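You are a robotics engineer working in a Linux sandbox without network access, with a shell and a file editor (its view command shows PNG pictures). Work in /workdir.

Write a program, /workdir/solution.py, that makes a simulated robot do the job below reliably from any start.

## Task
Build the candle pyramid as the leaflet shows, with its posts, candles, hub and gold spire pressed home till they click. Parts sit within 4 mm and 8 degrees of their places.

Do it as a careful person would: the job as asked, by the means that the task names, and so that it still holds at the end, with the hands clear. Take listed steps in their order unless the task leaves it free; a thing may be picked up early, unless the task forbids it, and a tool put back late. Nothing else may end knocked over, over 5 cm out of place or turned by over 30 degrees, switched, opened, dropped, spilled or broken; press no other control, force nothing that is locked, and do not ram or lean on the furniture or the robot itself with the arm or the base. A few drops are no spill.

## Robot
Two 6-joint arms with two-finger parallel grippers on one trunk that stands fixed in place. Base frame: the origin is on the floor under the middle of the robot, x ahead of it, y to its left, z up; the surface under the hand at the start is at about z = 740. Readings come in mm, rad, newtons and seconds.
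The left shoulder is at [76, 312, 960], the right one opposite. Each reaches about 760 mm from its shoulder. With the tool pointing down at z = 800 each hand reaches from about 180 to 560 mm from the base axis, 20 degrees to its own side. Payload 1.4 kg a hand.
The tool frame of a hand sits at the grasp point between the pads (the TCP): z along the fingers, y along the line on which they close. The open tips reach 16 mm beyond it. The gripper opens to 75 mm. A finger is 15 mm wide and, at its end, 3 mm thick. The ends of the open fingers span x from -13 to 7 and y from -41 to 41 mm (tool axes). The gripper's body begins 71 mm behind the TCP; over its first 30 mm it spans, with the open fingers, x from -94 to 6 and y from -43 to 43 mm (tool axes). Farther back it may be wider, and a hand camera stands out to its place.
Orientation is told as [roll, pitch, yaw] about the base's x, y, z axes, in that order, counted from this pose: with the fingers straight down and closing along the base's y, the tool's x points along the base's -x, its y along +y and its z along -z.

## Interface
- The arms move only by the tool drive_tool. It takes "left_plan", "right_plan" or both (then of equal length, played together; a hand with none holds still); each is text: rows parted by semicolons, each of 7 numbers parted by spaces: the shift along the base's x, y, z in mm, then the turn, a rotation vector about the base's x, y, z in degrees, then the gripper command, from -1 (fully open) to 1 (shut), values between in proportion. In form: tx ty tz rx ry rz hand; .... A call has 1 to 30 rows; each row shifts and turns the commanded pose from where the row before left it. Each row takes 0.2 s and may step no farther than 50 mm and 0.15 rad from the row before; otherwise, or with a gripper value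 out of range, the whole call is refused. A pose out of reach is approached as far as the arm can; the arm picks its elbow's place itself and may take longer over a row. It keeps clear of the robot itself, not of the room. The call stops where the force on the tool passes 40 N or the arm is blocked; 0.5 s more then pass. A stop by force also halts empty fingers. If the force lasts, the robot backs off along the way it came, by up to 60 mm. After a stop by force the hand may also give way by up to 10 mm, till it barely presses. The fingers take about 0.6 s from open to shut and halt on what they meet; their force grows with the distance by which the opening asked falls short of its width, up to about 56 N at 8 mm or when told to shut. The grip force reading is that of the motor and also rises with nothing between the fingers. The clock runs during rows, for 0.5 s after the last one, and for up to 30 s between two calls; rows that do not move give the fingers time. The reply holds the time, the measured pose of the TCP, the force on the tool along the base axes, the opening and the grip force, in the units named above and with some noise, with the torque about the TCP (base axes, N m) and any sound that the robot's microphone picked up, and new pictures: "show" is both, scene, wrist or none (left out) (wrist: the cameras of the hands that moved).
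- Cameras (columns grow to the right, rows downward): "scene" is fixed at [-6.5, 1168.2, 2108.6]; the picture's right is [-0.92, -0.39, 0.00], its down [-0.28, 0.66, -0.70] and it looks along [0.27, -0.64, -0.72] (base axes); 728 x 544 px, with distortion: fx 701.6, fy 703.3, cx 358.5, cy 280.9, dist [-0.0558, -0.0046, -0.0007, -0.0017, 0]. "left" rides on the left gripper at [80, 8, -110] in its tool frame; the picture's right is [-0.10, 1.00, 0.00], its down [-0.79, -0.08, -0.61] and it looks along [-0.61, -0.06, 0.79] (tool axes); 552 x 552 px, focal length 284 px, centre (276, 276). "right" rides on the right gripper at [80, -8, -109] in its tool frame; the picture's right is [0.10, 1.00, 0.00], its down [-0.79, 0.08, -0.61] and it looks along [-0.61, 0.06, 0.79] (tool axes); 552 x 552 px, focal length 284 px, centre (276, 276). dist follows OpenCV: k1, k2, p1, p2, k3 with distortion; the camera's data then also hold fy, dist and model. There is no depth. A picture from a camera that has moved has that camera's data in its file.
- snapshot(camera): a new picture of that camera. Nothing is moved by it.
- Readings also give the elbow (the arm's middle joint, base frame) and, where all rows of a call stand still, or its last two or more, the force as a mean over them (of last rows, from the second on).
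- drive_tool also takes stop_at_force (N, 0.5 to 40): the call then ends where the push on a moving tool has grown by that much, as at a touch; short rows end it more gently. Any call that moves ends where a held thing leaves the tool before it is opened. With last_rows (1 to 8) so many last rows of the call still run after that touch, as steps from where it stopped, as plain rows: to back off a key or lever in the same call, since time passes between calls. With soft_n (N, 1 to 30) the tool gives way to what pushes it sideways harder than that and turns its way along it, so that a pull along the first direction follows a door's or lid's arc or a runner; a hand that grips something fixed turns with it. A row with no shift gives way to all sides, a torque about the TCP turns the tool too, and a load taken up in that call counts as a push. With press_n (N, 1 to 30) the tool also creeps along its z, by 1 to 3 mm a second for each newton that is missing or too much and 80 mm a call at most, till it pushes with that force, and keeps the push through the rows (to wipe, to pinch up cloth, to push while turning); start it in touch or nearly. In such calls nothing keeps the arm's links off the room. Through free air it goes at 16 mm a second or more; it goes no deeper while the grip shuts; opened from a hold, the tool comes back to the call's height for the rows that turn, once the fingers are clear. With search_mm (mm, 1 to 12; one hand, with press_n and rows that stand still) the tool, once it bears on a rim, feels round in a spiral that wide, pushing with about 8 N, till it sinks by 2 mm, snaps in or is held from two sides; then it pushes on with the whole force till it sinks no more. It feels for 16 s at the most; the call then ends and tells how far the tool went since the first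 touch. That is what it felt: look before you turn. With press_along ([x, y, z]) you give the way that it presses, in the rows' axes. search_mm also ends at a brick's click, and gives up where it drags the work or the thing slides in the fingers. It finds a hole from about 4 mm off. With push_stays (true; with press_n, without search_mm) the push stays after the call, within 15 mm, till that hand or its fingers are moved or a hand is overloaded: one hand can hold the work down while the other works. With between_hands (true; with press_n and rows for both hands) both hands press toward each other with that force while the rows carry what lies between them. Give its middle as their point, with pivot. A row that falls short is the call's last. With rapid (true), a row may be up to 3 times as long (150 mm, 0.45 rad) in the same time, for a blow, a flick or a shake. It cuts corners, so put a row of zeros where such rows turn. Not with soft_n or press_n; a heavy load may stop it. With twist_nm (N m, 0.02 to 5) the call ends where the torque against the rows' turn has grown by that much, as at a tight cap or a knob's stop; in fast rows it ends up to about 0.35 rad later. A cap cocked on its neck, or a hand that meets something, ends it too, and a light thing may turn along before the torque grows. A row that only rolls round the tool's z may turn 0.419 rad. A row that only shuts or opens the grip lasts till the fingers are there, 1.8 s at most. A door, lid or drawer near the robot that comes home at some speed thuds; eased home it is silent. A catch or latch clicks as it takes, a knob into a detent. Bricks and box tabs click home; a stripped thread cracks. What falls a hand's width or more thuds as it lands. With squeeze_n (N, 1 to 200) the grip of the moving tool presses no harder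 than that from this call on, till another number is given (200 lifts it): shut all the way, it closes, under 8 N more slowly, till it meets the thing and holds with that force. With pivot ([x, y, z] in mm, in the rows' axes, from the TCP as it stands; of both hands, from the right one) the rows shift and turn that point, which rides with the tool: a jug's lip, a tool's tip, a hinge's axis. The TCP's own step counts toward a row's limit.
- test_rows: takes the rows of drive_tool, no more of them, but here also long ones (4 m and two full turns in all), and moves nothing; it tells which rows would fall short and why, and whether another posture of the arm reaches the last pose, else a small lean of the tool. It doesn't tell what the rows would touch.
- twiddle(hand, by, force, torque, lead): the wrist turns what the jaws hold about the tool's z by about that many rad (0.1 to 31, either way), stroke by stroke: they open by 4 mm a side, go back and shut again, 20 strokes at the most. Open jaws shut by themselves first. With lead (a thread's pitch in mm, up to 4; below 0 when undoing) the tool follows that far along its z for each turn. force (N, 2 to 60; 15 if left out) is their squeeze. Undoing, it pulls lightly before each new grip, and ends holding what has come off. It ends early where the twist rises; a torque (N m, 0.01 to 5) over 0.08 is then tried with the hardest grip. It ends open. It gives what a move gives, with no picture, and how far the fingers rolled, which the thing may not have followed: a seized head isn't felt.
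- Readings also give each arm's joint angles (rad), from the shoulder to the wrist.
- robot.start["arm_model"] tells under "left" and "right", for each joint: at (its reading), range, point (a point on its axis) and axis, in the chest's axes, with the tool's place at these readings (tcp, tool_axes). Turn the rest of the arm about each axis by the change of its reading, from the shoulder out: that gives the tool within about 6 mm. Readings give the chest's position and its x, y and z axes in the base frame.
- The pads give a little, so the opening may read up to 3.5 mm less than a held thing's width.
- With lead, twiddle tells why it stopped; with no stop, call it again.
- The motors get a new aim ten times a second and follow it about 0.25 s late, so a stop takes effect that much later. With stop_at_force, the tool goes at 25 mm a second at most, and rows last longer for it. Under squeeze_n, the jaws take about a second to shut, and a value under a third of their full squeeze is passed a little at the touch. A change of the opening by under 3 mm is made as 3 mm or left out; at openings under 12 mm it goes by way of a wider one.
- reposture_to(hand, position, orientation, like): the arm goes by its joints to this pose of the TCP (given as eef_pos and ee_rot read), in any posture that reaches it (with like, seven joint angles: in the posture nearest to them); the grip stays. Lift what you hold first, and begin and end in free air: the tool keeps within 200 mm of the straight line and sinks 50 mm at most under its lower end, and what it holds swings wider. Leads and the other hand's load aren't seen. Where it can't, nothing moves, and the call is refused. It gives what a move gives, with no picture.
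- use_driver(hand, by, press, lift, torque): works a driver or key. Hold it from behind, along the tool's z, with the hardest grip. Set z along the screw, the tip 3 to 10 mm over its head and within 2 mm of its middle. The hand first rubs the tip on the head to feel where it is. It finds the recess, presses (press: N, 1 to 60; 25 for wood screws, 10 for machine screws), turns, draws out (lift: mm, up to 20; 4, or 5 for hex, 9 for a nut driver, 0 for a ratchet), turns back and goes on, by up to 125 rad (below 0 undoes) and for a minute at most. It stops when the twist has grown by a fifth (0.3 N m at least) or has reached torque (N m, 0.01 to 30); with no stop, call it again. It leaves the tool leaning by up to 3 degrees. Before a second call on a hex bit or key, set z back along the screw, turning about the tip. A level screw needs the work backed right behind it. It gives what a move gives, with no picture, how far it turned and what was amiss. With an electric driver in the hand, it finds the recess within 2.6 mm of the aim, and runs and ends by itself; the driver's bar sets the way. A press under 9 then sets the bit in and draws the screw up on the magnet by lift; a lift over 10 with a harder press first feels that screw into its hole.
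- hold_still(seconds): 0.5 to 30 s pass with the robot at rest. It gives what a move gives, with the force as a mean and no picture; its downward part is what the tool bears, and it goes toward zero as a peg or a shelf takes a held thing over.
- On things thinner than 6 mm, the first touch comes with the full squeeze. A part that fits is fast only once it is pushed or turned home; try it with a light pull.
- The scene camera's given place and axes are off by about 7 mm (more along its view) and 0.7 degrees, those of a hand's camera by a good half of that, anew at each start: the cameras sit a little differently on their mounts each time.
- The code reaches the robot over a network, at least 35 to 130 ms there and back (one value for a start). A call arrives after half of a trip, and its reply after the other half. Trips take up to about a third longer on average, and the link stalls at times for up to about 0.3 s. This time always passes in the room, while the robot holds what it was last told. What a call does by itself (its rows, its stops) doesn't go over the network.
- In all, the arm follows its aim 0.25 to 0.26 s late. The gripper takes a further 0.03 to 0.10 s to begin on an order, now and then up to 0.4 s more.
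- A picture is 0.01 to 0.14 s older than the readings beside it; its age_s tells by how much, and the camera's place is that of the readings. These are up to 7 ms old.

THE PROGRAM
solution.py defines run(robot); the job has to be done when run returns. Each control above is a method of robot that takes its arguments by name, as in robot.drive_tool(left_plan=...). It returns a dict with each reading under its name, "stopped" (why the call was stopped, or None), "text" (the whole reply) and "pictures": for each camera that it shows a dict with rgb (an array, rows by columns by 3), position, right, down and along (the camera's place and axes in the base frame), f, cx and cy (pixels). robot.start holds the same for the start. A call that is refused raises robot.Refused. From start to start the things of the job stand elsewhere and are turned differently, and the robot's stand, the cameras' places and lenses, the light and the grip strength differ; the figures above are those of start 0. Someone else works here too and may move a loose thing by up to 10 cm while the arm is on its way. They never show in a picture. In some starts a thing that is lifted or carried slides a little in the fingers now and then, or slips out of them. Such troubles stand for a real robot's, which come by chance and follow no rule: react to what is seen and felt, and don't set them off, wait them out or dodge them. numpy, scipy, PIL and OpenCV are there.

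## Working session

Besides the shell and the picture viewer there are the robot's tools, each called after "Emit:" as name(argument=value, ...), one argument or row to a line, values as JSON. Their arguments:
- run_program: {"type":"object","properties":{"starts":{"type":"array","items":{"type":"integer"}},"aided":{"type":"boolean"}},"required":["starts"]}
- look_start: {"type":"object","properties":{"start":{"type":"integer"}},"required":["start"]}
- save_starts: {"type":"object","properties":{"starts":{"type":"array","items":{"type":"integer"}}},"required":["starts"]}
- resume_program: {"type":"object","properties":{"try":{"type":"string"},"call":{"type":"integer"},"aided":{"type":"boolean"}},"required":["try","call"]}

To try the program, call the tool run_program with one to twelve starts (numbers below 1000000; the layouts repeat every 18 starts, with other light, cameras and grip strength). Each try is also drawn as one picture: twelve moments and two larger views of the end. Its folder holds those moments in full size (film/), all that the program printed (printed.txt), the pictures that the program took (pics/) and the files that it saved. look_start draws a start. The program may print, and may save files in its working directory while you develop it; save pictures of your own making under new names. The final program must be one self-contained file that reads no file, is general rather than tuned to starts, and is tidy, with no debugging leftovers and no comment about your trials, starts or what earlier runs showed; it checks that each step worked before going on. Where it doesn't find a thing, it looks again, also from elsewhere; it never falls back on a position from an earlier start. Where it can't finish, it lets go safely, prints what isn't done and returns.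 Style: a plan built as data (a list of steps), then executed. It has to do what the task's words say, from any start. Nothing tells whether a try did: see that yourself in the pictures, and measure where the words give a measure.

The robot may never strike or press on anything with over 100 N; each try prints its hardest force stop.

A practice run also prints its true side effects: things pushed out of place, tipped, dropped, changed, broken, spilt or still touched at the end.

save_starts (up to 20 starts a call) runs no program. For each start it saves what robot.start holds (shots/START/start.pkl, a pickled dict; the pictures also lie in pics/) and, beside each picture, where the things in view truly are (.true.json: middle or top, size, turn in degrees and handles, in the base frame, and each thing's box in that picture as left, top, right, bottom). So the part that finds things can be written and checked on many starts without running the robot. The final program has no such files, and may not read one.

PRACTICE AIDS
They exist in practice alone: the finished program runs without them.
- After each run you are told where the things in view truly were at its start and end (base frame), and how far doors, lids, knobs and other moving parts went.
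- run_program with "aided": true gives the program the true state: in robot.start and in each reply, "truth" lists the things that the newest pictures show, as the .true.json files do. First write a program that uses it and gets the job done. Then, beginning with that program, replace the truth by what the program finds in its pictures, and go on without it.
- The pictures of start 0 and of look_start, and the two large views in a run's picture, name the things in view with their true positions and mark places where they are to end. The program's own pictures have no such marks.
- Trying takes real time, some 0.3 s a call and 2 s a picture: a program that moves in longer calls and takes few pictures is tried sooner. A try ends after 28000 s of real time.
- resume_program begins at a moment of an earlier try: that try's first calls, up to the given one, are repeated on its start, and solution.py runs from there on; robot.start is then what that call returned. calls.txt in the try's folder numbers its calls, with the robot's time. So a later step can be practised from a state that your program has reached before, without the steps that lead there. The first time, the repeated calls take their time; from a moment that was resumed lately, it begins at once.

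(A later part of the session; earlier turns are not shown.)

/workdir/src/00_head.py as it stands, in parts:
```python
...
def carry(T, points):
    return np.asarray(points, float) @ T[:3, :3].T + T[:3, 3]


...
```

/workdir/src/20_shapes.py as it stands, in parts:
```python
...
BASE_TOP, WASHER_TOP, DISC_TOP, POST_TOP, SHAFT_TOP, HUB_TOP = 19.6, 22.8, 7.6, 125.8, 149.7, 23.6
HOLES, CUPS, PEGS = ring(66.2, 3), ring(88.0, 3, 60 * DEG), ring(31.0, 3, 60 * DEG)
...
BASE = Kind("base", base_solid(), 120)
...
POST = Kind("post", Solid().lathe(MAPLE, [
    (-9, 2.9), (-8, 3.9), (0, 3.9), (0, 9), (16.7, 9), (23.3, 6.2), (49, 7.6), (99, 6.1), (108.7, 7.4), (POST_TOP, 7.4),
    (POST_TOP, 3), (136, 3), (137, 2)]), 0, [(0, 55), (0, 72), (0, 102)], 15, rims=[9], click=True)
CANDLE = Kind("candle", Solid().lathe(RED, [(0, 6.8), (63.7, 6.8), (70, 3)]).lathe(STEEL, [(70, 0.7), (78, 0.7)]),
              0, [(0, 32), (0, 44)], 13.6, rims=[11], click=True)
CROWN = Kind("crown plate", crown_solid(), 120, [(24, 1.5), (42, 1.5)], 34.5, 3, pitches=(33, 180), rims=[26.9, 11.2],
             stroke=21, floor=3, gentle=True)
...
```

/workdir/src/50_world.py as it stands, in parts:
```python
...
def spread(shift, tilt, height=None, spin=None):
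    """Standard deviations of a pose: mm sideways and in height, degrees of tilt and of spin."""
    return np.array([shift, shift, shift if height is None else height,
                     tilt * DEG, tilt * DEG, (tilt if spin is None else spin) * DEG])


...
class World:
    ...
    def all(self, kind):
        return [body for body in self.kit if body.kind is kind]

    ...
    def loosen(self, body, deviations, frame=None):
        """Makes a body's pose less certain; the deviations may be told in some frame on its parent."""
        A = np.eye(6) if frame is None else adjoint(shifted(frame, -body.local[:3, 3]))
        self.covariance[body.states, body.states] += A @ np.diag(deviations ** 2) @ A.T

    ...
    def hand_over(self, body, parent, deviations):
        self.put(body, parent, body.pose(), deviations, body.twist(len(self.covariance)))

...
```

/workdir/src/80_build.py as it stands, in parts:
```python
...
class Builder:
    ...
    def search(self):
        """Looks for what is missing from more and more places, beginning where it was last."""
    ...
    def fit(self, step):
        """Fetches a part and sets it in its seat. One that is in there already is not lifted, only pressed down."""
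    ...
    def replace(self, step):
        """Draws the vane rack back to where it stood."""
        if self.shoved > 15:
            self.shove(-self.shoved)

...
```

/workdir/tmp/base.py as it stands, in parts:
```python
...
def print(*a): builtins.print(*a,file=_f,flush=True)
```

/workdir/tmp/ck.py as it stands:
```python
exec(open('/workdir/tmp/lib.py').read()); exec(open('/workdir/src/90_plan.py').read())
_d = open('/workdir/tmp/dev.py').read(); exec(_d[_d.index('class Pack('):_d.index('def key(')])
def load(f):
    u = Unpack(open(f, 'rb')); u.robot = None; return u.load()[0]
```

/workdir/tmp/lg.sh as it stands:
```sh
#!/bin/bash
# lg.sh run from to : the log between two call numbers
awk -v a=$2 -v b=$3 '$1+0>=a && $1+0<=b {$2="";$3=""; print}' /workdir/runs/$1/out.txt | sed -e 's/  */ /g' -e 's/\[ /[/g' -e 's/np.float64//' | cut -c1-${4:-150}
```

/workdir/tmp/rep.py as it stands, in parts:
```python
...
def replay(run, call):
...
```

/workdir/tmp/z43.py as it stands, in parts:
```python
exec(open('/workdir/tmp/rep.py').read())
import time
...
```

```bash
cd /workdir && tmp/lg.sh 038_start444 712 804 170 | cut -c1-170
```

```text
712 line <524.0 -46.4 1003.3 p40 h43> err [-1.33 -0.61 -0.25] F [-1.6 -0.5 -0.7]
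713 WATCH right vane 0.76/62 base 0.87/42
714 look right vane 0.78/58
714 misfit 0.11 aside -0.19 high 0.8 deg, clicks 7 popped 0
715 CHECKPOINT before step 21 call 715 real 2147 s
715 === STEP 21 fit the spire
715 fit fit the spire
715 misfit 394.92 aside -196.39 high 0.2 deg, clicks 7 popped 0
715 pick right spire <-7.3 1.3 35.0 p44 h-10>
715 reach right spire <-7.3 1.3 35.0 p44 h-10> 29.60
716 travel left <285.0 330.0 1000.0 p14 h0> [-1.48 1.54 -0.39] q3 1.96
717 travel right <649.0 -428.3 824.6 p43 h-8> [0.21 0.67 -1.18] q3 1.18
718 look right spire 0.83/53
719 line <648.8 -428.1 789.0 p43 h-8> err [-0.68 -1.62 -0.52] F [-1.8 0. 1.9]
720 look right spire 0.86/50
721 line <648.9 -428.2 775.0 p43 h-8> err [-2.87 2.25 -4.43] F [-0.9 -0.1 1.5]
723 grip 0.00 gap 14.6 F [0.82 -0.38 0.55]
724 line <649.3 -427.7 805.4 p44 h-7> err [1.29 0.5 -1.65] F [0.6 -0.1 -1.3]
725 look right spire 0.77/50 hand [18.66 -0.02 29.58]
725 seating
726 travel right <503.3 -69.0 1004.0 p44 h49> [-2.65 2.23 -0.51] q3 1.37
726 stand_by
727 travel left <403.9 11.9 1046.7 p52 h-39> [1.31 2.73 -1.37] q3 1.76
728 WATCH right spire 0.74/21 base 0.85/43 OFF [-0.12 3.7 32.25] tilt 2.5 hand [18.24 -0.01 30.99]
729 look right spire 0.78/50 hub 0.86/25 OFF [-0.03 3.34 32.46] tilt 1.8 hand [17.8 -0.03 30.24]
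730 enter 9.50 1.50
732 WATCH right spire 0.83/12 base 0.83/48 OFF [-0.14 0.45 11.96] tilt 0.8 hand [18.06 -0.03 30.02]
733 look right spire 0.71/43 hub 0.80/24 OFF [0.13 0.03 12.47] tilt 1.1 hand [18.02 -0.07 30.12]
734 line <503.2 -68.6 976.1 p42 h49> err [-0.58 0.1 0.15] F [-0.7 -0.2 -0.1] OFF [-0.35 0.44 5.65] tilt 1.1
734 sink 1.50
735 line <502.7 -68.5 972.1 p42 h49> err [0.63 0.61 0.66] F [0.9 0.2 0.5] OFF [0.63 0.62 2.18] tilt 1.0
735 bottom_out
736 push 7 F [0.1 -0.7 9.5] gap 14.3 OFF [0.45 -0.61 0.05] tilt 1.2
737 push 12 F [-2. -0.3 14.4] gap 14.3 OFF [1.49 -1.79 -1.71] tilt 1.3
738 !! heard: snap
738 push 16 F [-4.8 -1.1 17.8] gap 14.3 OFF [0.24 -2.36 -4.58] tilt 1.4
738 let_go right hub
739 !! heard: pop, pop, pop
739 relax F [0.9 0.3 0.6] OFF [4.19 -0.19 0.81] tilt 1.0
740 !! heard: snap
740 grip 21.80 gap 21.4 F [-0.83 -0.29 -0.41]
741 line <505.1 -67.6 1021.8 p43 h49> err [-0.19 -1.95 -7.44] F [-1.3 -1.2 -0.2]
742 WATCH right spire 0.77/25 base 0.83/48
743 look right spire 0.62/40
743 misfit 0.41 aside 0.16 high 1.2 deg, clicks 8 popped 2
744 CHECKPOINT before step 22 call 744 real 2229 s
744 === STEP 22 replace the vane rack
744 press_on crown plate <56.0 0.0 10.0 p0 h0>
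744 press_on crown plate <-28.0 48.5 10.0 p0 h0>
745 travel right <285.0 -330.0 1000.0 p14 h0> [1.86 0.53 1.32] q3 1.93
746 travel left <463.4 -19.9 930.7 p43 h-35> [-0.2 -0.92 -1.35] q3 1.62
747 look left crown 0.66/101 base 0.80/123
749 line <462.2 -20.1 910.0 p44 h-35> err [0.55 -0.42 1. ] F [-0.8 0.7 1.7]
750 push 7 F [-0.6 -0.7 9. ] gap 0.0
751 !! heard: pop
751 push 12 F [-1.6 1.7 13.6] gap 0.0
752 relax F [-0.2 -0.1 1.3]
753 line <465.2 -22.0 926.4 p45 h-35> err [-0.15 1.59 -2.72] F [0.4 -0.3 -1.1]
753 press_on crown plate <-28.0 -48.5 10.0 p0 h0>
754 travel left <285.0 330.0 1000.0 p14 h0> [-3.25 1.42 -0.03] q3 1.97
755 travel right <493.4 -125.3 930.5 p44 h84> [-1.18 -0.99 -0.76] q3 1.30
756 look right crown 0.80/96 base 0.81/97
758 line <494.0 -125.2 908.9 p43 h84> err [1.74 0.62 1.72] F [1. -0.8 2.8]
759 push 7 F [-1.7 -0.9 9.5] gap 0.0
760 push 12 F [-1.1 -0.7 14.8] gap 0.0
761 !! heard: snap
761 push 16 F [0. -1.7 18.1] gap 0.0
762 relax F [-1.3 0.4 -1.4]
763 line <494.6 -125.9 925.8 p44 h85> err [0.5 -0.28 -1.46] F [-0.4 -0.3 -1.4]
763 shove -58.65
764 !! heard: pop
764 travel right <448.6 -415.4 821.2 p0 h-16> [0.89 1.58 2.41] q3 1.27
765 look right vane r 0.87/188
766 line <447.7 -415.4 761.2 p0 h-16> err [-0.7 0.67 0.2 ] F [-0.7 0. 0.4]
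767 line <384.9 -396.3 761.1 p0 h-16> err [7.55 -3.44 -0.41] F [2.4 -0.3 0.7]
768 line <376.3 -393.7 761.0 p0 h-16> err [3.69 -1.18 -0.01] F [1.2 -0.6 -0.3]
769 line <388.8 -397.4 821.1 p0 h-16> err [-0.43 0.74 -1.39] F [-1. 0.6 -0.4]
770 look right vane r 0.87/193
771 CHECKPOINT before step 23 call 771 real 2323 s
771 === STEP 23 align the turntable
771 press_on crown plate <56.0 0.0 10.0 p0 h0>
771 press_on crown plate <-28.0 48.5 10.0 p0 h0>
772 travel right <285.0 -330.0 1000.0 p14 h0> [0.64 -1.59 1.42] q3 1.93
773 travel left <460.5 -15.6 928.0 p61 h-45> [-1.14 -0.69 -0.12] q3 2.05
774 TROUBLE the crown plate does not show where it should
774 look left crown 0.22/44 base 0.08/37 vane 0.32/49 vane 0.34/64 vane 0.44/60 post 0.30/97 post 0.15/55 post 0.09/89 candle 0.01/48 candle 0.13/39 turnta 0.13/42 fir 0.
774 recover crown plate
775 relax F [-0.5 -0.7 -1.1]
776 grip 30 gap 29.9 F [-0.15 0.11 -0.4 ]
777 line <459.5 -16.8 977.2 p61 h-45> err [-1.21 1.64 -1.5 ] F [-0.1 -0.3 -0.8]
778 travel left <285.0 330.0 1000.0 p14 h0> [-3.39 -2.36 -0.36] q3 1.96
779 travel right <413.9 -106.6 1052.7 p21 h27> [-1.36 -1.82 0.96] q3 1.01
780 confirm base None 1 False
780 confirm base None 4 True <618.1 -65.7 740.0 p0 h-39> ((0.8494894517349415), 151)
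780 mend base ((0.8494894517349415), 151) <618.1 -65.7 740.0 p0 h-39>
780 look right base 0.85/151 vane 0.26/35 vane 0.27/35 turnta 0.43/39
780 search
780 press_on crown plate <56.0 0.0 10.0 p0 h0>
780 press_on crown plate <-28.0 48.5 10.0 p0 h0>
780 press_on crown plate <-28.0 -48.5 10.0 p0 h0>
781 travel right <559.1 -89.9 930.3 p44 h30> [2.09 -0.88 2.38] q3 1.39
782 look right crown 0.72/97 base 0.77/96 fir 0.15/57 toadst 0.07/31
784 line <558.5 -89.8 907.2 p44 h30> err [2.01 0.98 3.15] F [0.6 0.3 1.8]
785 push 7 F [-1.8 0.2 9.2] gap 0.0
786 push 12 F [-4. -0.9 14.7] gap 0.0
787 !! heard: snap / stopped in row 3 (right hand): the arm was blocked (hand on something outside); the commanded pose is now the measured one
787 TROUBLE the right arm stopped short
787 push 16 F [0.3 -0.1 -0.2] gap 0.0
788 relax F [-0.6 -0.5 -0.3]
789 line <570.0 -87.6 925.3 p47 h30> err [-8.97 -3.43 -10.24] F [0.6 0.7 -1.1]
789 align align the turntable
789 turn_rotor 0.00 0.06
790 CHECKPOINT before step 24 call 790 real 2396 s
790 === STEP 24 finish
790 press_on crown plate <56.0 0.0 10.0 p0 h0>
790 press_on crown plate <-28.0 48.5 10.0 p0 h0>
790 press_on crown plate <-28.0 -48.5 10.0 p0 h0>
791 travel right <558.1 -90.2 930.3 p44 h30> [-1.98 -0.94 -3.24] q3 1.43
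792 look right crown 0.72/93 base 0.76/102 fir 0.13/56 toadst 0.06/33
794 line <557.3 -91.9 907.7 p43 h30> err [0.51 1.32 2.17] F [0.5 -0.3 1.8]
795 push 7 F [-1.9 -1.1 8.2] gap 0.0
796 push 12 F [-3.2 -1.4 15. ] gap 0.0
797 push 16 F [-4.2 -1.6 20.5] gap 0.0
798 push 20 F [-4.4 -2.5 20.5] gap 0.0
799 push 25 F [-4.9 -2.4 20.5] gap 0.0
800 relax F [-1.2 -0.8 -0.6]
801 line <558.2 -90.0 924.9 p44 h29> err [1.03 0.29 -2.98] F [0.1 -0.5 -0.5]
802 line <559.3 -89.7 951.9 p43 h29> err [-1.49 -0.35 -1.94] F [-0.3 0.6 -1. ]
803 travel right <285.0 -330.0 1000.0 p14 h0> [-2.64 2.72 2.77] q3 1.94
804 CHECKPOINT before step 25 call 804 real 2432 s
```

View /workdir/runs/038_start444/film.png

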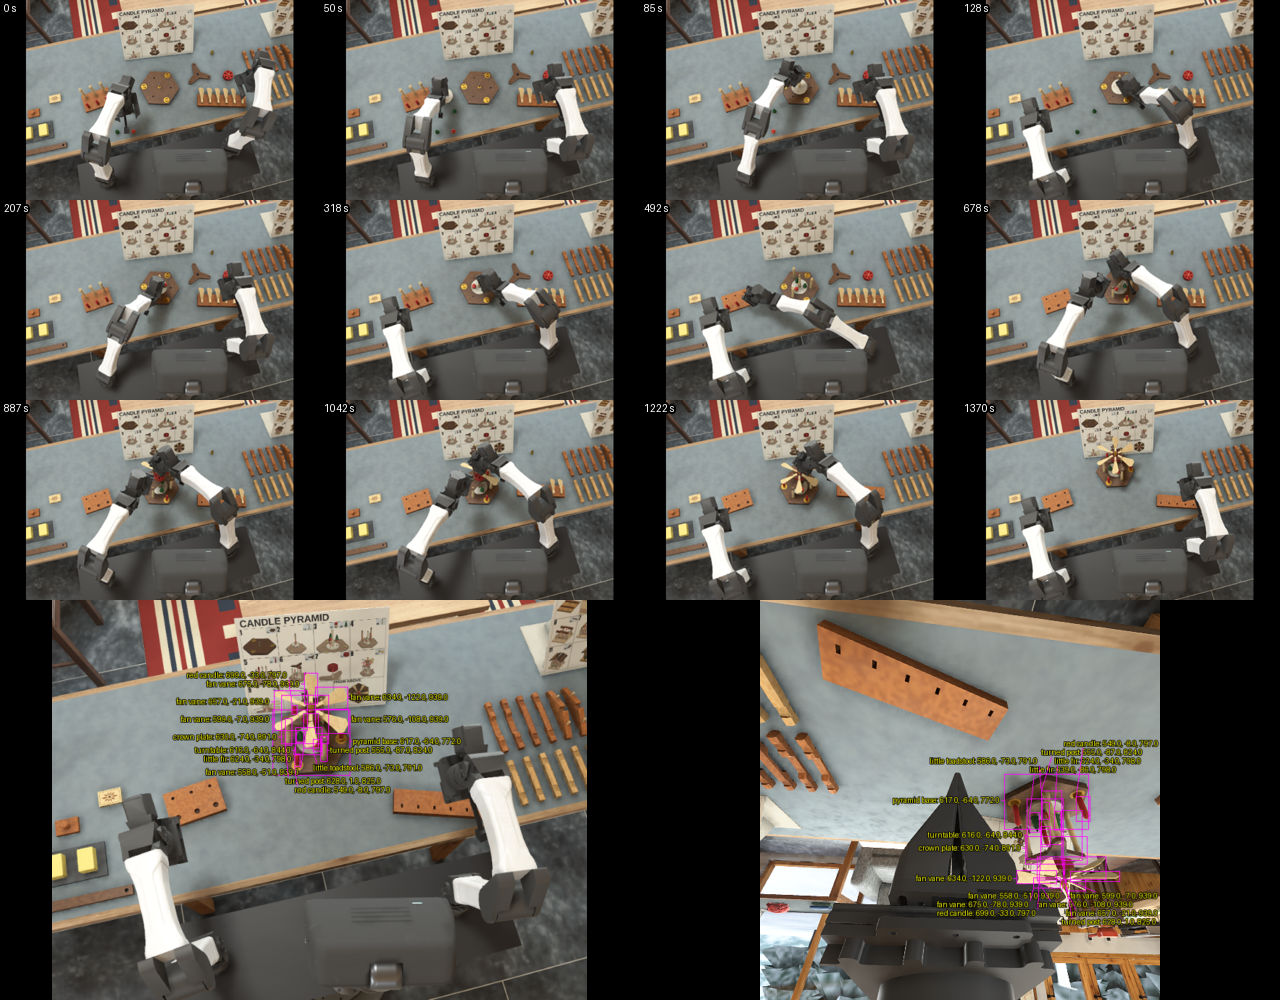

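```bash
cd /workdir && python3 - <<'E'
import cv2,numpy as np
ims=[cv2.imread(f'runs/038_start444/v{c:04d}.jpg') for c in (747,756,774,780)]
ims=[cv2.resize(i,None,fx=.7,fy=.7,interpolation=cv2.INTER_AREA) for i in ims]
cv2.imwrite('tmp/m.jpg',np.vstack([np.hstack(ims[:2]),np.hstack(ims[2:])]))
E
ls runs/038_start444/film; grep -n "" runs/038_start444/calls.txt | sed -n '736,742p;770,775p' | cut -c1-300
```

```text
00_0s.png
01_50s.png
02_85s.png
03_128s.png
04_207s.png
05_318s.png
06_492s.png
07_678s.png
08_887s.png
09_1042s.png
10_1222s.png
11_1370s.png
736:736 1236.3 s drive_tool
737:737 1237.5 s drive_tool
738:738 1238.8 s drive_tool
739:739 1240.8 s drive_tool
740:740 1242.1 s drive_tool
741:741 1244.1 s drive_tool
742:742 1244.2 s snapshot
770:770 1303.8 s snapshot
771:771 1304.6 s drive_tool
772:772 1307.5 s drive_tool
773:773 1311.7 s drive_tool
774:774 1311.8 s snapshot
775:775 1313.2 s drive_tool
```

View /workdir/tmp/m.jpg

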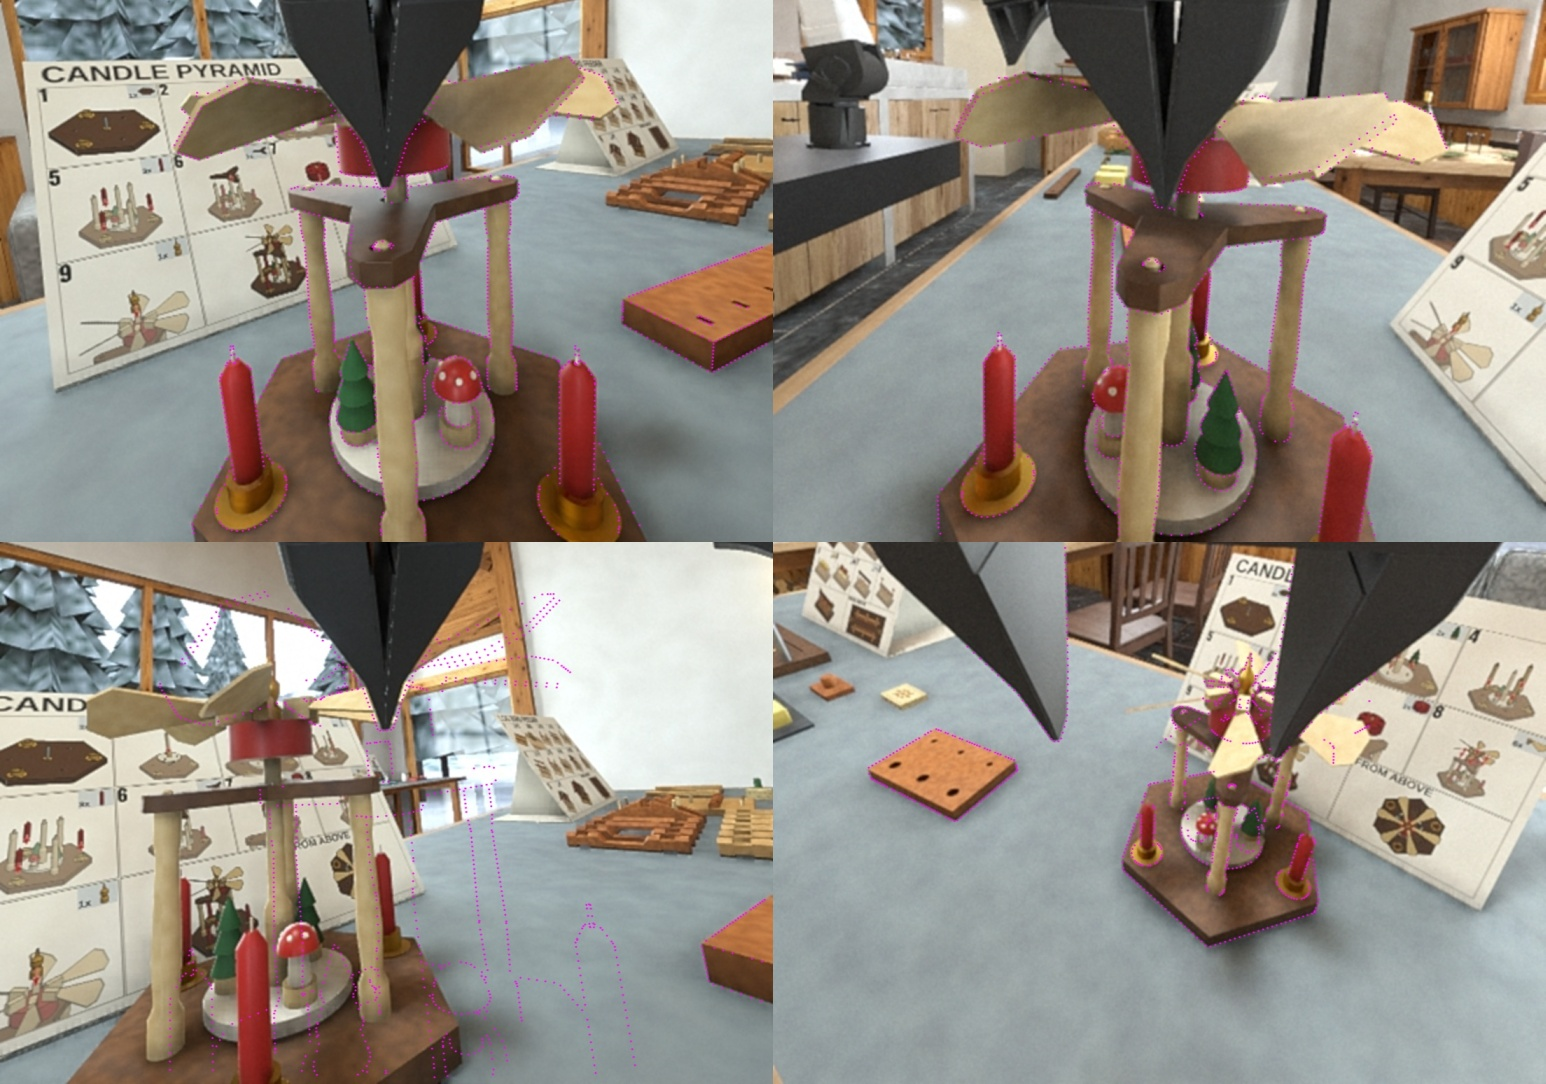

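```bash
cd /workdir && python3 - <<'E'
import re,glob,collections
mx=collections.Counter()
for f in sorted(glob.glob('/workdir/runs/0[23]*/out.txt')):
    L=open(f).read().split('\n'); step=''; ev=[]; ctx=''
    for i,l in enumerate(L):
        if '=== STEP' in l: step=l.split('STEP')[1].strip().replace('fit the ','')[:9]; ctx=''
        if ' press_on ' in l: ctx='PRESS'+{'56.0':'0'}.get(l.split('<')[1].split()[0],'1' if '-48.5' not in l else '2')
        if re.search(r' (fit|align|shove) ',l) and '===' not in l: ctx=''
        m=re.search(r'heard: ([a-z, ]+)',l)
        if m:
            s=[x.strip() for x in m.group(1).split(',')]; mx[len(s)]+=1
            nxt=next((x for x in L[i+1:i+4] if 'TROUBLE' not in x),'').split()
            ev.append((l.split()[0],step,ctx,''.join(x[0] for x in s),' '.join(nxt[3:5])[:9] if len(nxt)>4 and nxt[3]=='push' else nxt[3] if len(nxt)>3 else ''))
    k=next((i for i,e in enumerate(ev) if 'p' in e[3]),None)
    if k is not None: print(f.split('/')[3], ' | '.join(' '.join(x for x in e if x) for e in ev[k:k+9]))
print(mx, len(glob.glob('/workdir/runs/03[3468]*/out.txt')))
E
```

```text
022_start3 403 pp line | 404 ss line | 421 p push 20 | 423 s line | 429 p push 3 | 432 s push 16 | 433 p push 0.0 | 440 p push 3 | 443 s push 16
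023_start3 441 14 vane ppp line | 442 14 vane sss best_spin | 450 14 vane pp line | 451 14 vane p best_spin
025_start3 695 20 spire p push 0.0 | 696 20 spire s grip
026_start101 380 12 crown  pp line | 381 12 crown  ss look | 417 13 hub s push 20
026_start104 581 17 vane p line | 582 17 vane s best_spin | 665 19 vane p line | 672 19 vane p line
026_start105 454 12 crown  pp line | 455 12 crown  ss look | 457 12 crown  p line | 491 13 hub s push 20
030_start200 390 12 crown  p recover | 391 12 crown  s relax | 433 13 hub s push 16 | 651 21 spire s push 12
030_start202 396 12 crown  p line | 398 12 crown  pp line | 402 12 crown  s relax | 417 12 crown  p grip | 443 13 hub s push 16 | 778 21 spire s push 12
030_start206 372 12 crown  pp line | 373 12 crown  ss line | 400 13 hub s push 16 | 609 21 spire s push 12
030_start207 379 12 crown  p line | 380 12 crown  s look | 414 13 hub s push 16 | 508 15 vane p grip | 509 15 vane s line
030_start208 373 12 crown  p line | 374 12 crown  s look | 413 13 hub s push 16 | 656 21 spire s push 16
030_start209 712 21 spire spp push 16 | 713 21 spire p push 20 | 714 21 spire s push 25 | 740 21 spire p
030_start210 380 12 crown  pp line | 381 12 crown  ss line | 417 13 hub s push 16 | 477 14 vane ppp look
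030_start211 632 19 vane pp line | 633 19 vane ss best_spin | 678 21 spire s push 16
032_start307 373 12 crown  pp line | 374 12 crown  ss line | 406 13 hub s push 20 | 700 21 spire s push 12
032_start310 578 17 vane pp line | 579 17 vane ss best_spin | 736 21 spire s push 16
034_start412 389 13 crown  pp line | 390 13 crown  ss WATCH | 423 14 hub s push 16 | 709 22 spire s push 12
034_start420 415 13 crown  pp line | 416 13 crown  ss WATCH | 462 14 hub s push 20 | 714 22 spire s push 16
036_start425 469 15 vane p travel | 470 15 vane s travel | 480 15 vane pp travel | 504 15 vane PRESS0 s push 16 | 523 15 vane PRESS2 p push 7 | 620 16 vane PRESS2 s push 16 | 640 16 vane PRESS0 p push 12 | 641 16 vane PRESS0 s relax | 649 16 vane PRESS1 p push 12
036_start434 410 13 crown  p relax | 411 13 crown  s grip | 441 14 hub s push 25 | 730 22 spire s push 12
038_start443 393 13 crown  p line | 411 14 hub PRESS0 ppp push 16 | 412 14 hub PRESS0 ss relax | 475 14 hub PRESS0 s push 12 | 499 14 hub PRESS2 p relax | 522 14 hub PRESS0 s push 16 | 543 14 hub PRESS2 p push 16 | 570 14 hub PRESS0 p push 16 | 571 14 hub PRESS0 s relax
038_start444 739 21 spire ppp relax | 740 21 spire s grip | 751 22 replac PRESS1 p push 12 | 761 22 replac PRESS2 s push 16 | 764 22 replac p travel | 787 23 align  PRESS2 s push 16
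038_start448 709 20 vane ppp line | 710 20 vane sss WATCH | 747 21 spire s push 16
Counter({1: 669, 2: 28, 3: 8}) 48
```

```bash
cd /workdir && cat > tmp/z44.py <<'E'
import re,glob,collections,numpy as np
np.set_printoptions(precision=2,suppress=True,linewidth=200)
rows=collections.defaultdict(list); rel=collections.defaultdict(list)
FOOT={'left':np.array([76,312.]),'right':np.array([76,-312.])}
vec=lambda s:np.array([float(x) for x in s.split()])
for f in sorted(glob.glob('/workdir/runs/03[3468]*/out.txt')):
    L=open(f).read().split('\n'); step=''; last=None
    for i,l in enumerate(L):
        if '=== STEP' in l: step=l.split('STEP')[1].split()[-1]
        if ' press_on ' in l: step='PRESS'
        if ' fit fit the ' in l: step=l.split()[-1]
        m=re.search(r' (pick|let_go) (left|right)',l)
        if m: arm=m.group(2)
        m=re.search(r' travel (left|right)',l)
        if m and step=='PRESS': arm=m.group(1)
        m=re.search(r' line <(\S+) (\S+) (\S+) p(\d+) h(\S+)>',l)
        if m: P=np.array([float(m.group(k)) for k in (1,2,3,4,5)]); m2=re.search(r'OFF \[(.*?)\]',l); off0=vec(m2.group(1)) if m2 else None
        m=re.search(r' (push (\d+)|relax) F \[(.*?)\](.*)',l)
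        if m and step in('post','candle','hub','spire','PRESS'):
            F=vec(m.group(3)); o=P[:2]-FOOT[arm]; r=np.linalg.norm(o); o/=r; s=np.array([-o[1],o[0]])
            m2=re.search(r'OFF \[(.*?)\]',l); off=vec(m2.group(1))-off0 if m2 and off0 is not None else np.full(3,np.nan)
            if m.group(2):
                if F[2]>3: rows[step,int(m.group(2))].append((-F[:2]@o,-F[:2]@s,F[2],*off,r,P[3])); last=int(m.group(2))
            elif last: rel[step].append((-F[:2]@o,-F[:2]@s,F[2],*off,last)); last=None
print('outward side Fz | OFF change out side z | r pitch')
for k in sorted(rows):
    a=np.array(rows[k]); print(k,len(a),np.nanmean(a,0),np.nanstd(a,0)[:6])
for k in rel:
    a=np.array(rel[k]); print('relax',k,len(a),np.nanmean(a,0),np.nanstd(a,0)[:6], np.sort(a[:,3])[-5:])
E
python3 tmp/z44.py 2>/dev/null
```

```text
outward side Fz | OFF change out side z | r pitch
('PRESS', 7) 41 [  1.04  -0.12   8.3     nan    nan    nan 522.23  43.41] [1.1  0.46 1.    nan  nan  nan]
('PRESS', 12) 28 [  2.6   -0.23  14.35    nan    nan    nan 496.08  37.82] [1.32 0.52 0.78  nan  nan  nan]
('PRESS', 16) 24 [  3.38  -0.19  19.1     nan    nan    nan 491.99  37.12] [1.27 0.57 0.87  nan  nan  nan]
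('PRESS', 20) 16 [  3.42  -0.24  21.87    nan    nan    nan 490.64  36.88] [1.07 0.46 1.16  nan  nan  nan]
('PRESS', 25) 14 [  4.06  -0.35  22.32    nan    nan    nan 491.31  37.  ] [0.95 0.36 1.36  nan  nan  nan]
('candle', 7) 141 [  0.83   0.04   9.13  -1.41   0.06  -1.97 495.65  37.99] [0.9  0.55 1.16 0.23 1.04 0.83]
('candle', 12) 141 [  1.25   0.13  13.88  -2.73   0.07  -3.9  495.65  37.99] [1.22 0.67 1.22 0.52 1.47 1.19]
('candle', 16) 75 [  2.38   0.18  18.9   -4.46   0.02  -5.8  495.46  38.39] [1.23 0.6  1.15 0.58 1.69 0.91]
('hub', 7) 43 [  0.29   0.06   8.33  -0.88  -0.67  -2.51 472.49  34.12] [1.   0.5  1.04 0.56 0.7  0.68]
('hub', 12) 43 [  0.8   -0.16  13.7   -1.17  -0.77  -4.09 472.49  34.12] [0.96 0.61 0.86 0.79 1.02 0.9 ]
('hub', 16) 43 [  1.21  -0.06  17.86  -1.44  -0.75  -5.94 472.49  34.12] [0.87 0.63 0.89 0.85 1.3  1.08]
('hub', 20) 29 [  1.71  -0.09  20.83  -3.31  -1.14  -8.62 472.6   33.69] [0.78 0.51 0.92 1.43 1.26 0.98]
('hub', 25) 3 [  1.97  -0.26  20.    -2.94  -0.97 -10.   485.2   37.  ] [0.41 0.22 0.91 1.1  0.64 0.62]
('hub', 30) 1 [  1.23  -0.3   18.3   -1.91  -0.48 -10.37 491.61  37.  ] [0. 0. 0. 0. 0. 0.]
('post', 7) 141 [  1.     0.05   9.22  -1.6    0.37  -3.16 539.5   47.77] [1.07 0.6  1.19 0.54 1.   2.24]
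('post', 12) 127 [  1.62   0.05  14.12  -2.96   0.2   -5.03 532.42  46.94] [1.27 0.59 1.27 0.62 1.59 2.19]
('post', 16) 61 [  3.05   0.12  18.9   -4.73   0.05  -6.5  520.9   45.39] [1.36 0.64 1.3  0.96 1.87 1.16]
('spire', 7) 39 [  0.52   0.11   8.11  -0.45  -0.58  -2.66 469.59  39.49] [0.82 0.43 0.75 0.62 0.96 0.73]
('spire', 12) 39 [  1.04   0.02  13.37  -0.56  -0.95  -4.75 469.59  39.49] [0.8  0.62 0.8  0.94 1.41 1.01]
('spire', 16) 24 [  1.95  -0.23  17.34  -0.99  -1.32  -6.99 471.93  39.88] [1.2  0.52 0.79 1.09 1.69 1.42]
('spire', 20) 1 [  3.33  -0.01  19.6   -1.52  -2.55  -6.51 502.87  40.  ] [0. 0. 0. 0. 0. 0.]
relax post 141 [ 0.68  0.12 -0.22  0.16  0.35 -1.9  13.23] [1.49 0.61 1.22 0.94 0.98 2.17] [2.08 2.52 2.58 2.86 3.53]
relax candle 141 [ 0.8   0.02 -0.45 -0.42  0.19 -1.12 14.13] [1.13 0.62 1.23 0.34 0.97 0.74] [0.27 0.37 0.38 0.45 0.73]
relax hub 43 [ 0.54  0.15 -0.62  0.56 -1.1  -2.05 19.16] [1.12 0.55 0.93 1.38 0.8  0.74] [3.23 3.41 3.44 4.45  nan]
relax spire 39 [ 0.58  0.    0.07  1.25 -1.   -1.72 14.56] [0.99 0.52 1.09 1.5  1.11 0.73] [3.47 3.56 3.7  4.62 4.67]
relax PRESS 40 [ 0.55  0.07  0.1    nan   nan   nan 16.25] [0.92 0.58 0.89  nan  nan  nan] [nan nan nan nan nan]
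```

```bash
cd /workdir && cat > tmp/z45.py <<'E'
exec(open('/workdir/tmp/rep.py').read())
def heights(run,calls):
    for call in calls:
        b,w,arm,v=replay(run,call); base=w.all(BASE)[0]; posts=w.all(POST)
        for p in posts+w.all(CANDLE)+w.all(CROWN): w.hand_over(p,base,np.zeros(6))
        posts.sort(key=lambda p:np.argmin(np.linalg.norm(HOLES-p.local[:2,3],axis=1)))
        for p in posts+w.all(CROWN): w.loosen(p,spread(0.1,0.7,1.5,0))
        w.loosen(base,spread(.5,.3))
        q=w.fit(v,w.parts); q=w.fit(v,w.parts)
        c=w.all(CROWN)[0]; tips=carry(c.local,np.c_[HOLES,[0]*3]); tips=tips[[np.argmin(np.linalg.norm(tips[:,:2]-h,axis=1)) for h in HOLES]]
        print(run,call,arm.name,'posts',np.array([p.local[2,3]-BASE_TOP for p in posts]),'sd',np.array([w.covariance[p.states,p.states][2,2]**.5 for p in posts]),'crown',tips[:,2]-BASE_TOP-POST_TOP)
heights('038_start443',[401,402,406,415,426,462,463]); print()
heights('038_start444',[713,714,728,742,743,747,756,782,792]); print()
for r in ('038_start437','038_start438','038_start439','038_start441'):
    L=open(f'runs/{r}/out.txt').read().split('\n'); c=[int(l.split()[0]) for l in L if 'CHECKPOINT before step 14' in l or 'CHECKPOINT before step 22' in l]
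    heights(r,[c[0]-2,c[0]-1,c[1]-2,c[1]-1])
E
python3 tmp/z45.py
```

```text
038_start443 401 left posts [ 0.5  -0.65 -0.7 ] sd [0.55 1.   0.56] crown [0.08 0.08 0.02]
038_start443 402 right posts [-0.47 -1.44 -0.13] sd [1.57 1.09 1.15] crown [-0.68 -0.66 -0.77]
038_start443 406 right posts [-0.6  -0.95 -1.12] sd [1.57 1.57 1.57] crown [-1.35 -0.98 -1.06]
038_start443 415 right posts [-0.21 -1.96 -0.21] sd [0.55 0.69 0.87] crown [-0.91 -1.29 -0.7 ]
038_start443 426 right posts [-0.34 -0.7  -0.66] sd [1.56 0.5  0.65] crown [-0.91 -1.06 -1.16]
038_start443 462 left posts [ 0.22 -1.33 -0.78] sd [0.55 0.92 0.54] crown [-1.19 -1.35 -1.04]
038_start443 463 right posts [-0.49 -0.92 -0.75] sd [1.57 1.2  1.25] crown [-1.55 -1.15 -0.74]

038_start444 713 left posts [-0.4  -0.9  -0.92] sd [0.69 1.16 0.7 ] crown [-1.22 -0.67 -0.43]
038_start444 714 right posts [-0.62 -1.12 -0.87] sd [1.58 1.58 1.58] crown [-1.54 -0.58 -0.75]
038_start444 728 left posts [ 0.22 -1.2  -1.34] sd [0.56 1.12 0.65] crown [-1.19 -0.32 -0.7 ]
038_start444 742 left posts [-0.26 -1.   -0.59] sd [0.6  1.13 0.6 ] crown [-1.44 -0.68 -0.75]
038_start444 743 right posts [-0.38 -1.71 -0.87] sd [1.53 1.2  1.58] crown [-1.57 -0.87 -0.84]
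038_start444 747 left posts [-1.04 -1.   -1.05] sd [0.57 0.59 0.51] crown [-1.14 -1.38 -1.17]
038_start444 756 right posts [-1.12 -0.6  -1.58] sd [0.54 0.48 0.8 ] crown [-0.98 -0.78 -0.91]
038_start444 782 right posts [ 0.98 -0.83 -1.58] sd [0.5  0.53 0.86] crown [-0.35  0.22 -1.2 ]
038_start444 792 right posts [ 0.92 -0.19 -0.4 ] sd [0.47 0.48 0.54] crown [-0.29  0.23 -1.16]

038_start437 365 left posts [ 0.59 -0.76 -0.28] sd [0.61 0.9  0.6 ] crown [ 0.1  -0.12 -0.02]
038_start437 366 right posts [-0.37 -0.89 -0.62] sd [1.58 1.58 1.58] crown [-0.14 -0.48 -0.16]
038_start437 676 left posts [-1.34 -1.28 -1.43] sd [0.7  1.09 0.66] crown [-1.84 -1.17 -1.45]
038_start437 677 right posts [-0.58 -1.02 -0.91] sd [1.25 1.26 1.58] crown [-0.98 -0.29 -0.39]
038_start438 414 left posts [ 0.63 -1.19 -0.67] sd [0.58 0.91 0.54] crown [ 0.2  -0.26 -0.  ]
038_start438 415 right posts [-0.22 -0.91 -0.9 ] sd [0.79 1.06 1.57] crown [-0.86 -1.07 -1.02]
038_start438 695 left posts [-0.48 -0.74 -1.21] sd [0.94 1.1  0.69] crown [-1.59 -0.9  -0.87]
038_start438 696 right posts [-1.52 -1.23 -0.99] sd [0.92 0.84 1.57] crown [-1.41 -0.88 -0.45]
038_start439 425 left posts [ 0.49 -0.65 -0.5 ] sd [0.53 0.89 0.5 ] crown [-0.25 -0.14 -0.37]
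038_start439 426 right posts [-0.31 -0.1  -0.8 ] sd [1.57 1.07 1.57] crown [-0.64 -0.77 -0.76]
038_start439 740 left posts [-0.26 -1.23 -0.32] sd [0.58 1.12 0.56] crown [-1.69 -0.46 -0.6 ]
038_start439 741 right posts [-0.33 -1.26 -0.75] sd [1.57 1.19 1.58] crown [-0.66 -0.88 -0.6 ]
038_start441 416 left posts [ 0.04 -0.82 -0.49] sd [0.53 0.91 0.57] crown [0.22 0.3  0.4 ]
038_start441 417 right posts [-0.24 -0.8  -0.77] sd [1.58 1.58 1.58] crown [ 0.08 -0.52 -0.12]
038_start441 718 left posts [ 0.26 -0.87 -0.73] sd [0.61 1.1  0.65] crown [-0.57 -0.43 -1.  ]
038_start441 719 right posts [ 0.94 -1.38 -0.88] sd [1.26 1.18 1.57] crown [-1.01 -0.79 -0.41]
```

```bash
cd /workdir && cat >> tmp/z44.py <<'E'
print()
for kinds in (['post'],['candle'],['hub'],['spire'],['PRESS'],['hub','spire'],['post','candle','hub','spire','PRESS']):
    A=[];y=[]
    for (k,F),v in rows.items():
        if k in kinds and 12<=F<=16:
            for r in v: A.append((1,(r[6]-480)/100,(r[7]-38)/10)); y.append(r[0]/F)
    A=np.array(A);y=np.array(y); c=np.linalg.lstsq(A,y,rcond=None)[0]; print(kinds,len(y),c.round(3),'res %.3f'%(y-A@c).std(),'raw %.3f %.3f'%(y.mean(),y.std()))
E
python3 tmp/z44.py 2>/dev/null | tail -7; for r in 448; do tmp/lg.sh 038_start$r 700 712 150; done
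```

```text
['post'] 188 [ 0.17 -0.02 -0.01] res 0.102 raw 0.153 0.103
['candle'] 216 [ 0.11  0.05 -0.  ] res 0.095 raw 0.119 0.096
['hub'] 86 [ 0.09 -0.04  0.06] res 0.066 raw 0.071 0.069
['spire'] 63 [0.1  0.12 0.07] res 0.066 raw 0.100 0.072
['PRESS'] 52 [0.2  0.08 0.04] res 0.093 raw 0.214 0.097
['hub', 'spire'] 149 [0.09 0.02 0.05] res 0.067 raw 0.083 0.071
['post', 'candle', 'hub', 'spire', 'PRESS'] 605 [0.12 0.03 0.01] res 0.099 raw 0.129 0.100
701 WATCH right vane 0.71/31 base 0.84/50 OFF [2.01 -1.25 16.57] tilt 7.4 hand [14.62 0.04 12.37]
702 look right vane 0.66/40 hub 0.76/35 base 0.88/21 OFF [1.67 -0.91 16.13] tilt 7.1 hand [14.29 0.02 12.41]
704 WATCH right vane 0.68/31 base 0.84/48 OFF [1.62 -0.79 16.5 ] tilt 7.2 hand [14.24 0.01 12.24]
705 look right vane 0.70/39 hub 0.79/38 base 0.90/20 OFF [1.92 -0.92 16.68] tilt 7.3 hand [14.35 0.01 12.23]
707 WATCH right vane 0.71/34 base 0.82/51 OFF [-0.31 -0.7 18.19] tilt 7.5 hand [14.18 -0.02 12.19]
708 look right vane 0.71/39 hub 0.73/38 base 0.89/19 OFF [0.26 -1.1 18.7 ] tilt 7.9 hand [14.48 0. 12.11]
709 !! heard: pop, pop, pop
709 line <505.3 -21.0 966.9 p35 h46> err [3.88 2.32 5.08] F [0.7 0.8 4.8] OFF [5.27 -2.37 16.46] tilt 6.9
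710 !! heard: snap, snap, snap
711 WATCH right vane 0.67/38 base 0.83/48 OFF [-0.65 0.16 9.65] tilt 7.8 hand [14.51 0.04 12.24]
712 look right vane 0.76/33 hub 0.79/32 base 0.87/23 OFF [-0.43 0.3 9.52] tilt 7.8 hand [14.52 0.01 11.98]
```

```bash
cd /workdir && grep -h "heard" runs/0[23]*/out.txt | sed 's/.*heard: //; s/ \/.*//' | sort | uniq -c | sort -rn | head -14; grep -n "clicks\|clicked\|popped" src/*.py tmp/dev.py tmp/mock.py | cut -c1-190
```

```text
    629 snap
     34 pop
     14 pop, pop
     11 snap, snap
      6 thud
      5 pop, pop, pop
      2 snap, snap, snap
      2 pop, snap
      1 snap, pop, pop
      1 snap, pop
src/50_world.py:46:        self.clicks = self.popped = 0       # by the sounds: how many click fits have gone home, and how many are out again
src/50_world.py:122:                self.popped += 1
src/50_world.py:123:            elif self.popped:
src/50_world.py:124:                self.popped -= 1
src/50_world.py:126:                self.clicks += 1
src/50_world.py:128:    def clicked(self):
src/50_world.py:129:        """Whether the part that is being fitted has clicked."""
src/50_world.py:130:        return self.clicks > sum(body.kind.click for body in self.kit if body.seat)
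src/75_seat.py:126:        while not world.clicked() and kind.floor + 2.5 + 2 * kind.click < self.offset()[2] < height - 0.3:
src/75_seat.py:136:            if world.clicked() or world.popped or height > 4 + force / 3 or np.linalg.norm(aside) > 7 + force / 2:
src/80_build.py:441:        arm.opening, popped = 0.0, world.popped
src/80_build.py:447:            if world.popped == popped:
src/80_build.py:454:        return self.world.clicked() if part.kind.click else np.hypot(aside, height) < 3.2 and tilt < 15 * DEG
src/80_build.py:513:            if self.world.popped and crown.seat and not self.active.load:
src/95_run.py:30:    print("Not done: a post is not home." if builder.world.popped else "The pyramid is built.")
tmp/dev.py:78:trace(Builder, 'misfit', lambda s, r, *a: ('%.2f aside %.2f high %.1f deg, clicks %d popped %d' % (r[0], r[1], r[2] / DEG, s.world.clicks, s.world.popped),))
tmp/dev.py:121:            b.watcher = None; seated = sum(x.kind.click for x in w.kit if x.seat); w.clicks, w.popped = seated, seated - w.clicks
tmp/dev.py:134:                x = b.spare(PLAN[i].kind)[0]; x.seat = PLAN[i]; x.found = True; b.world.clicks += x.kind.click
tmp/mock.py:34:def fake_push(self, arm, force, point): self.world.clicks += force > 10
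```

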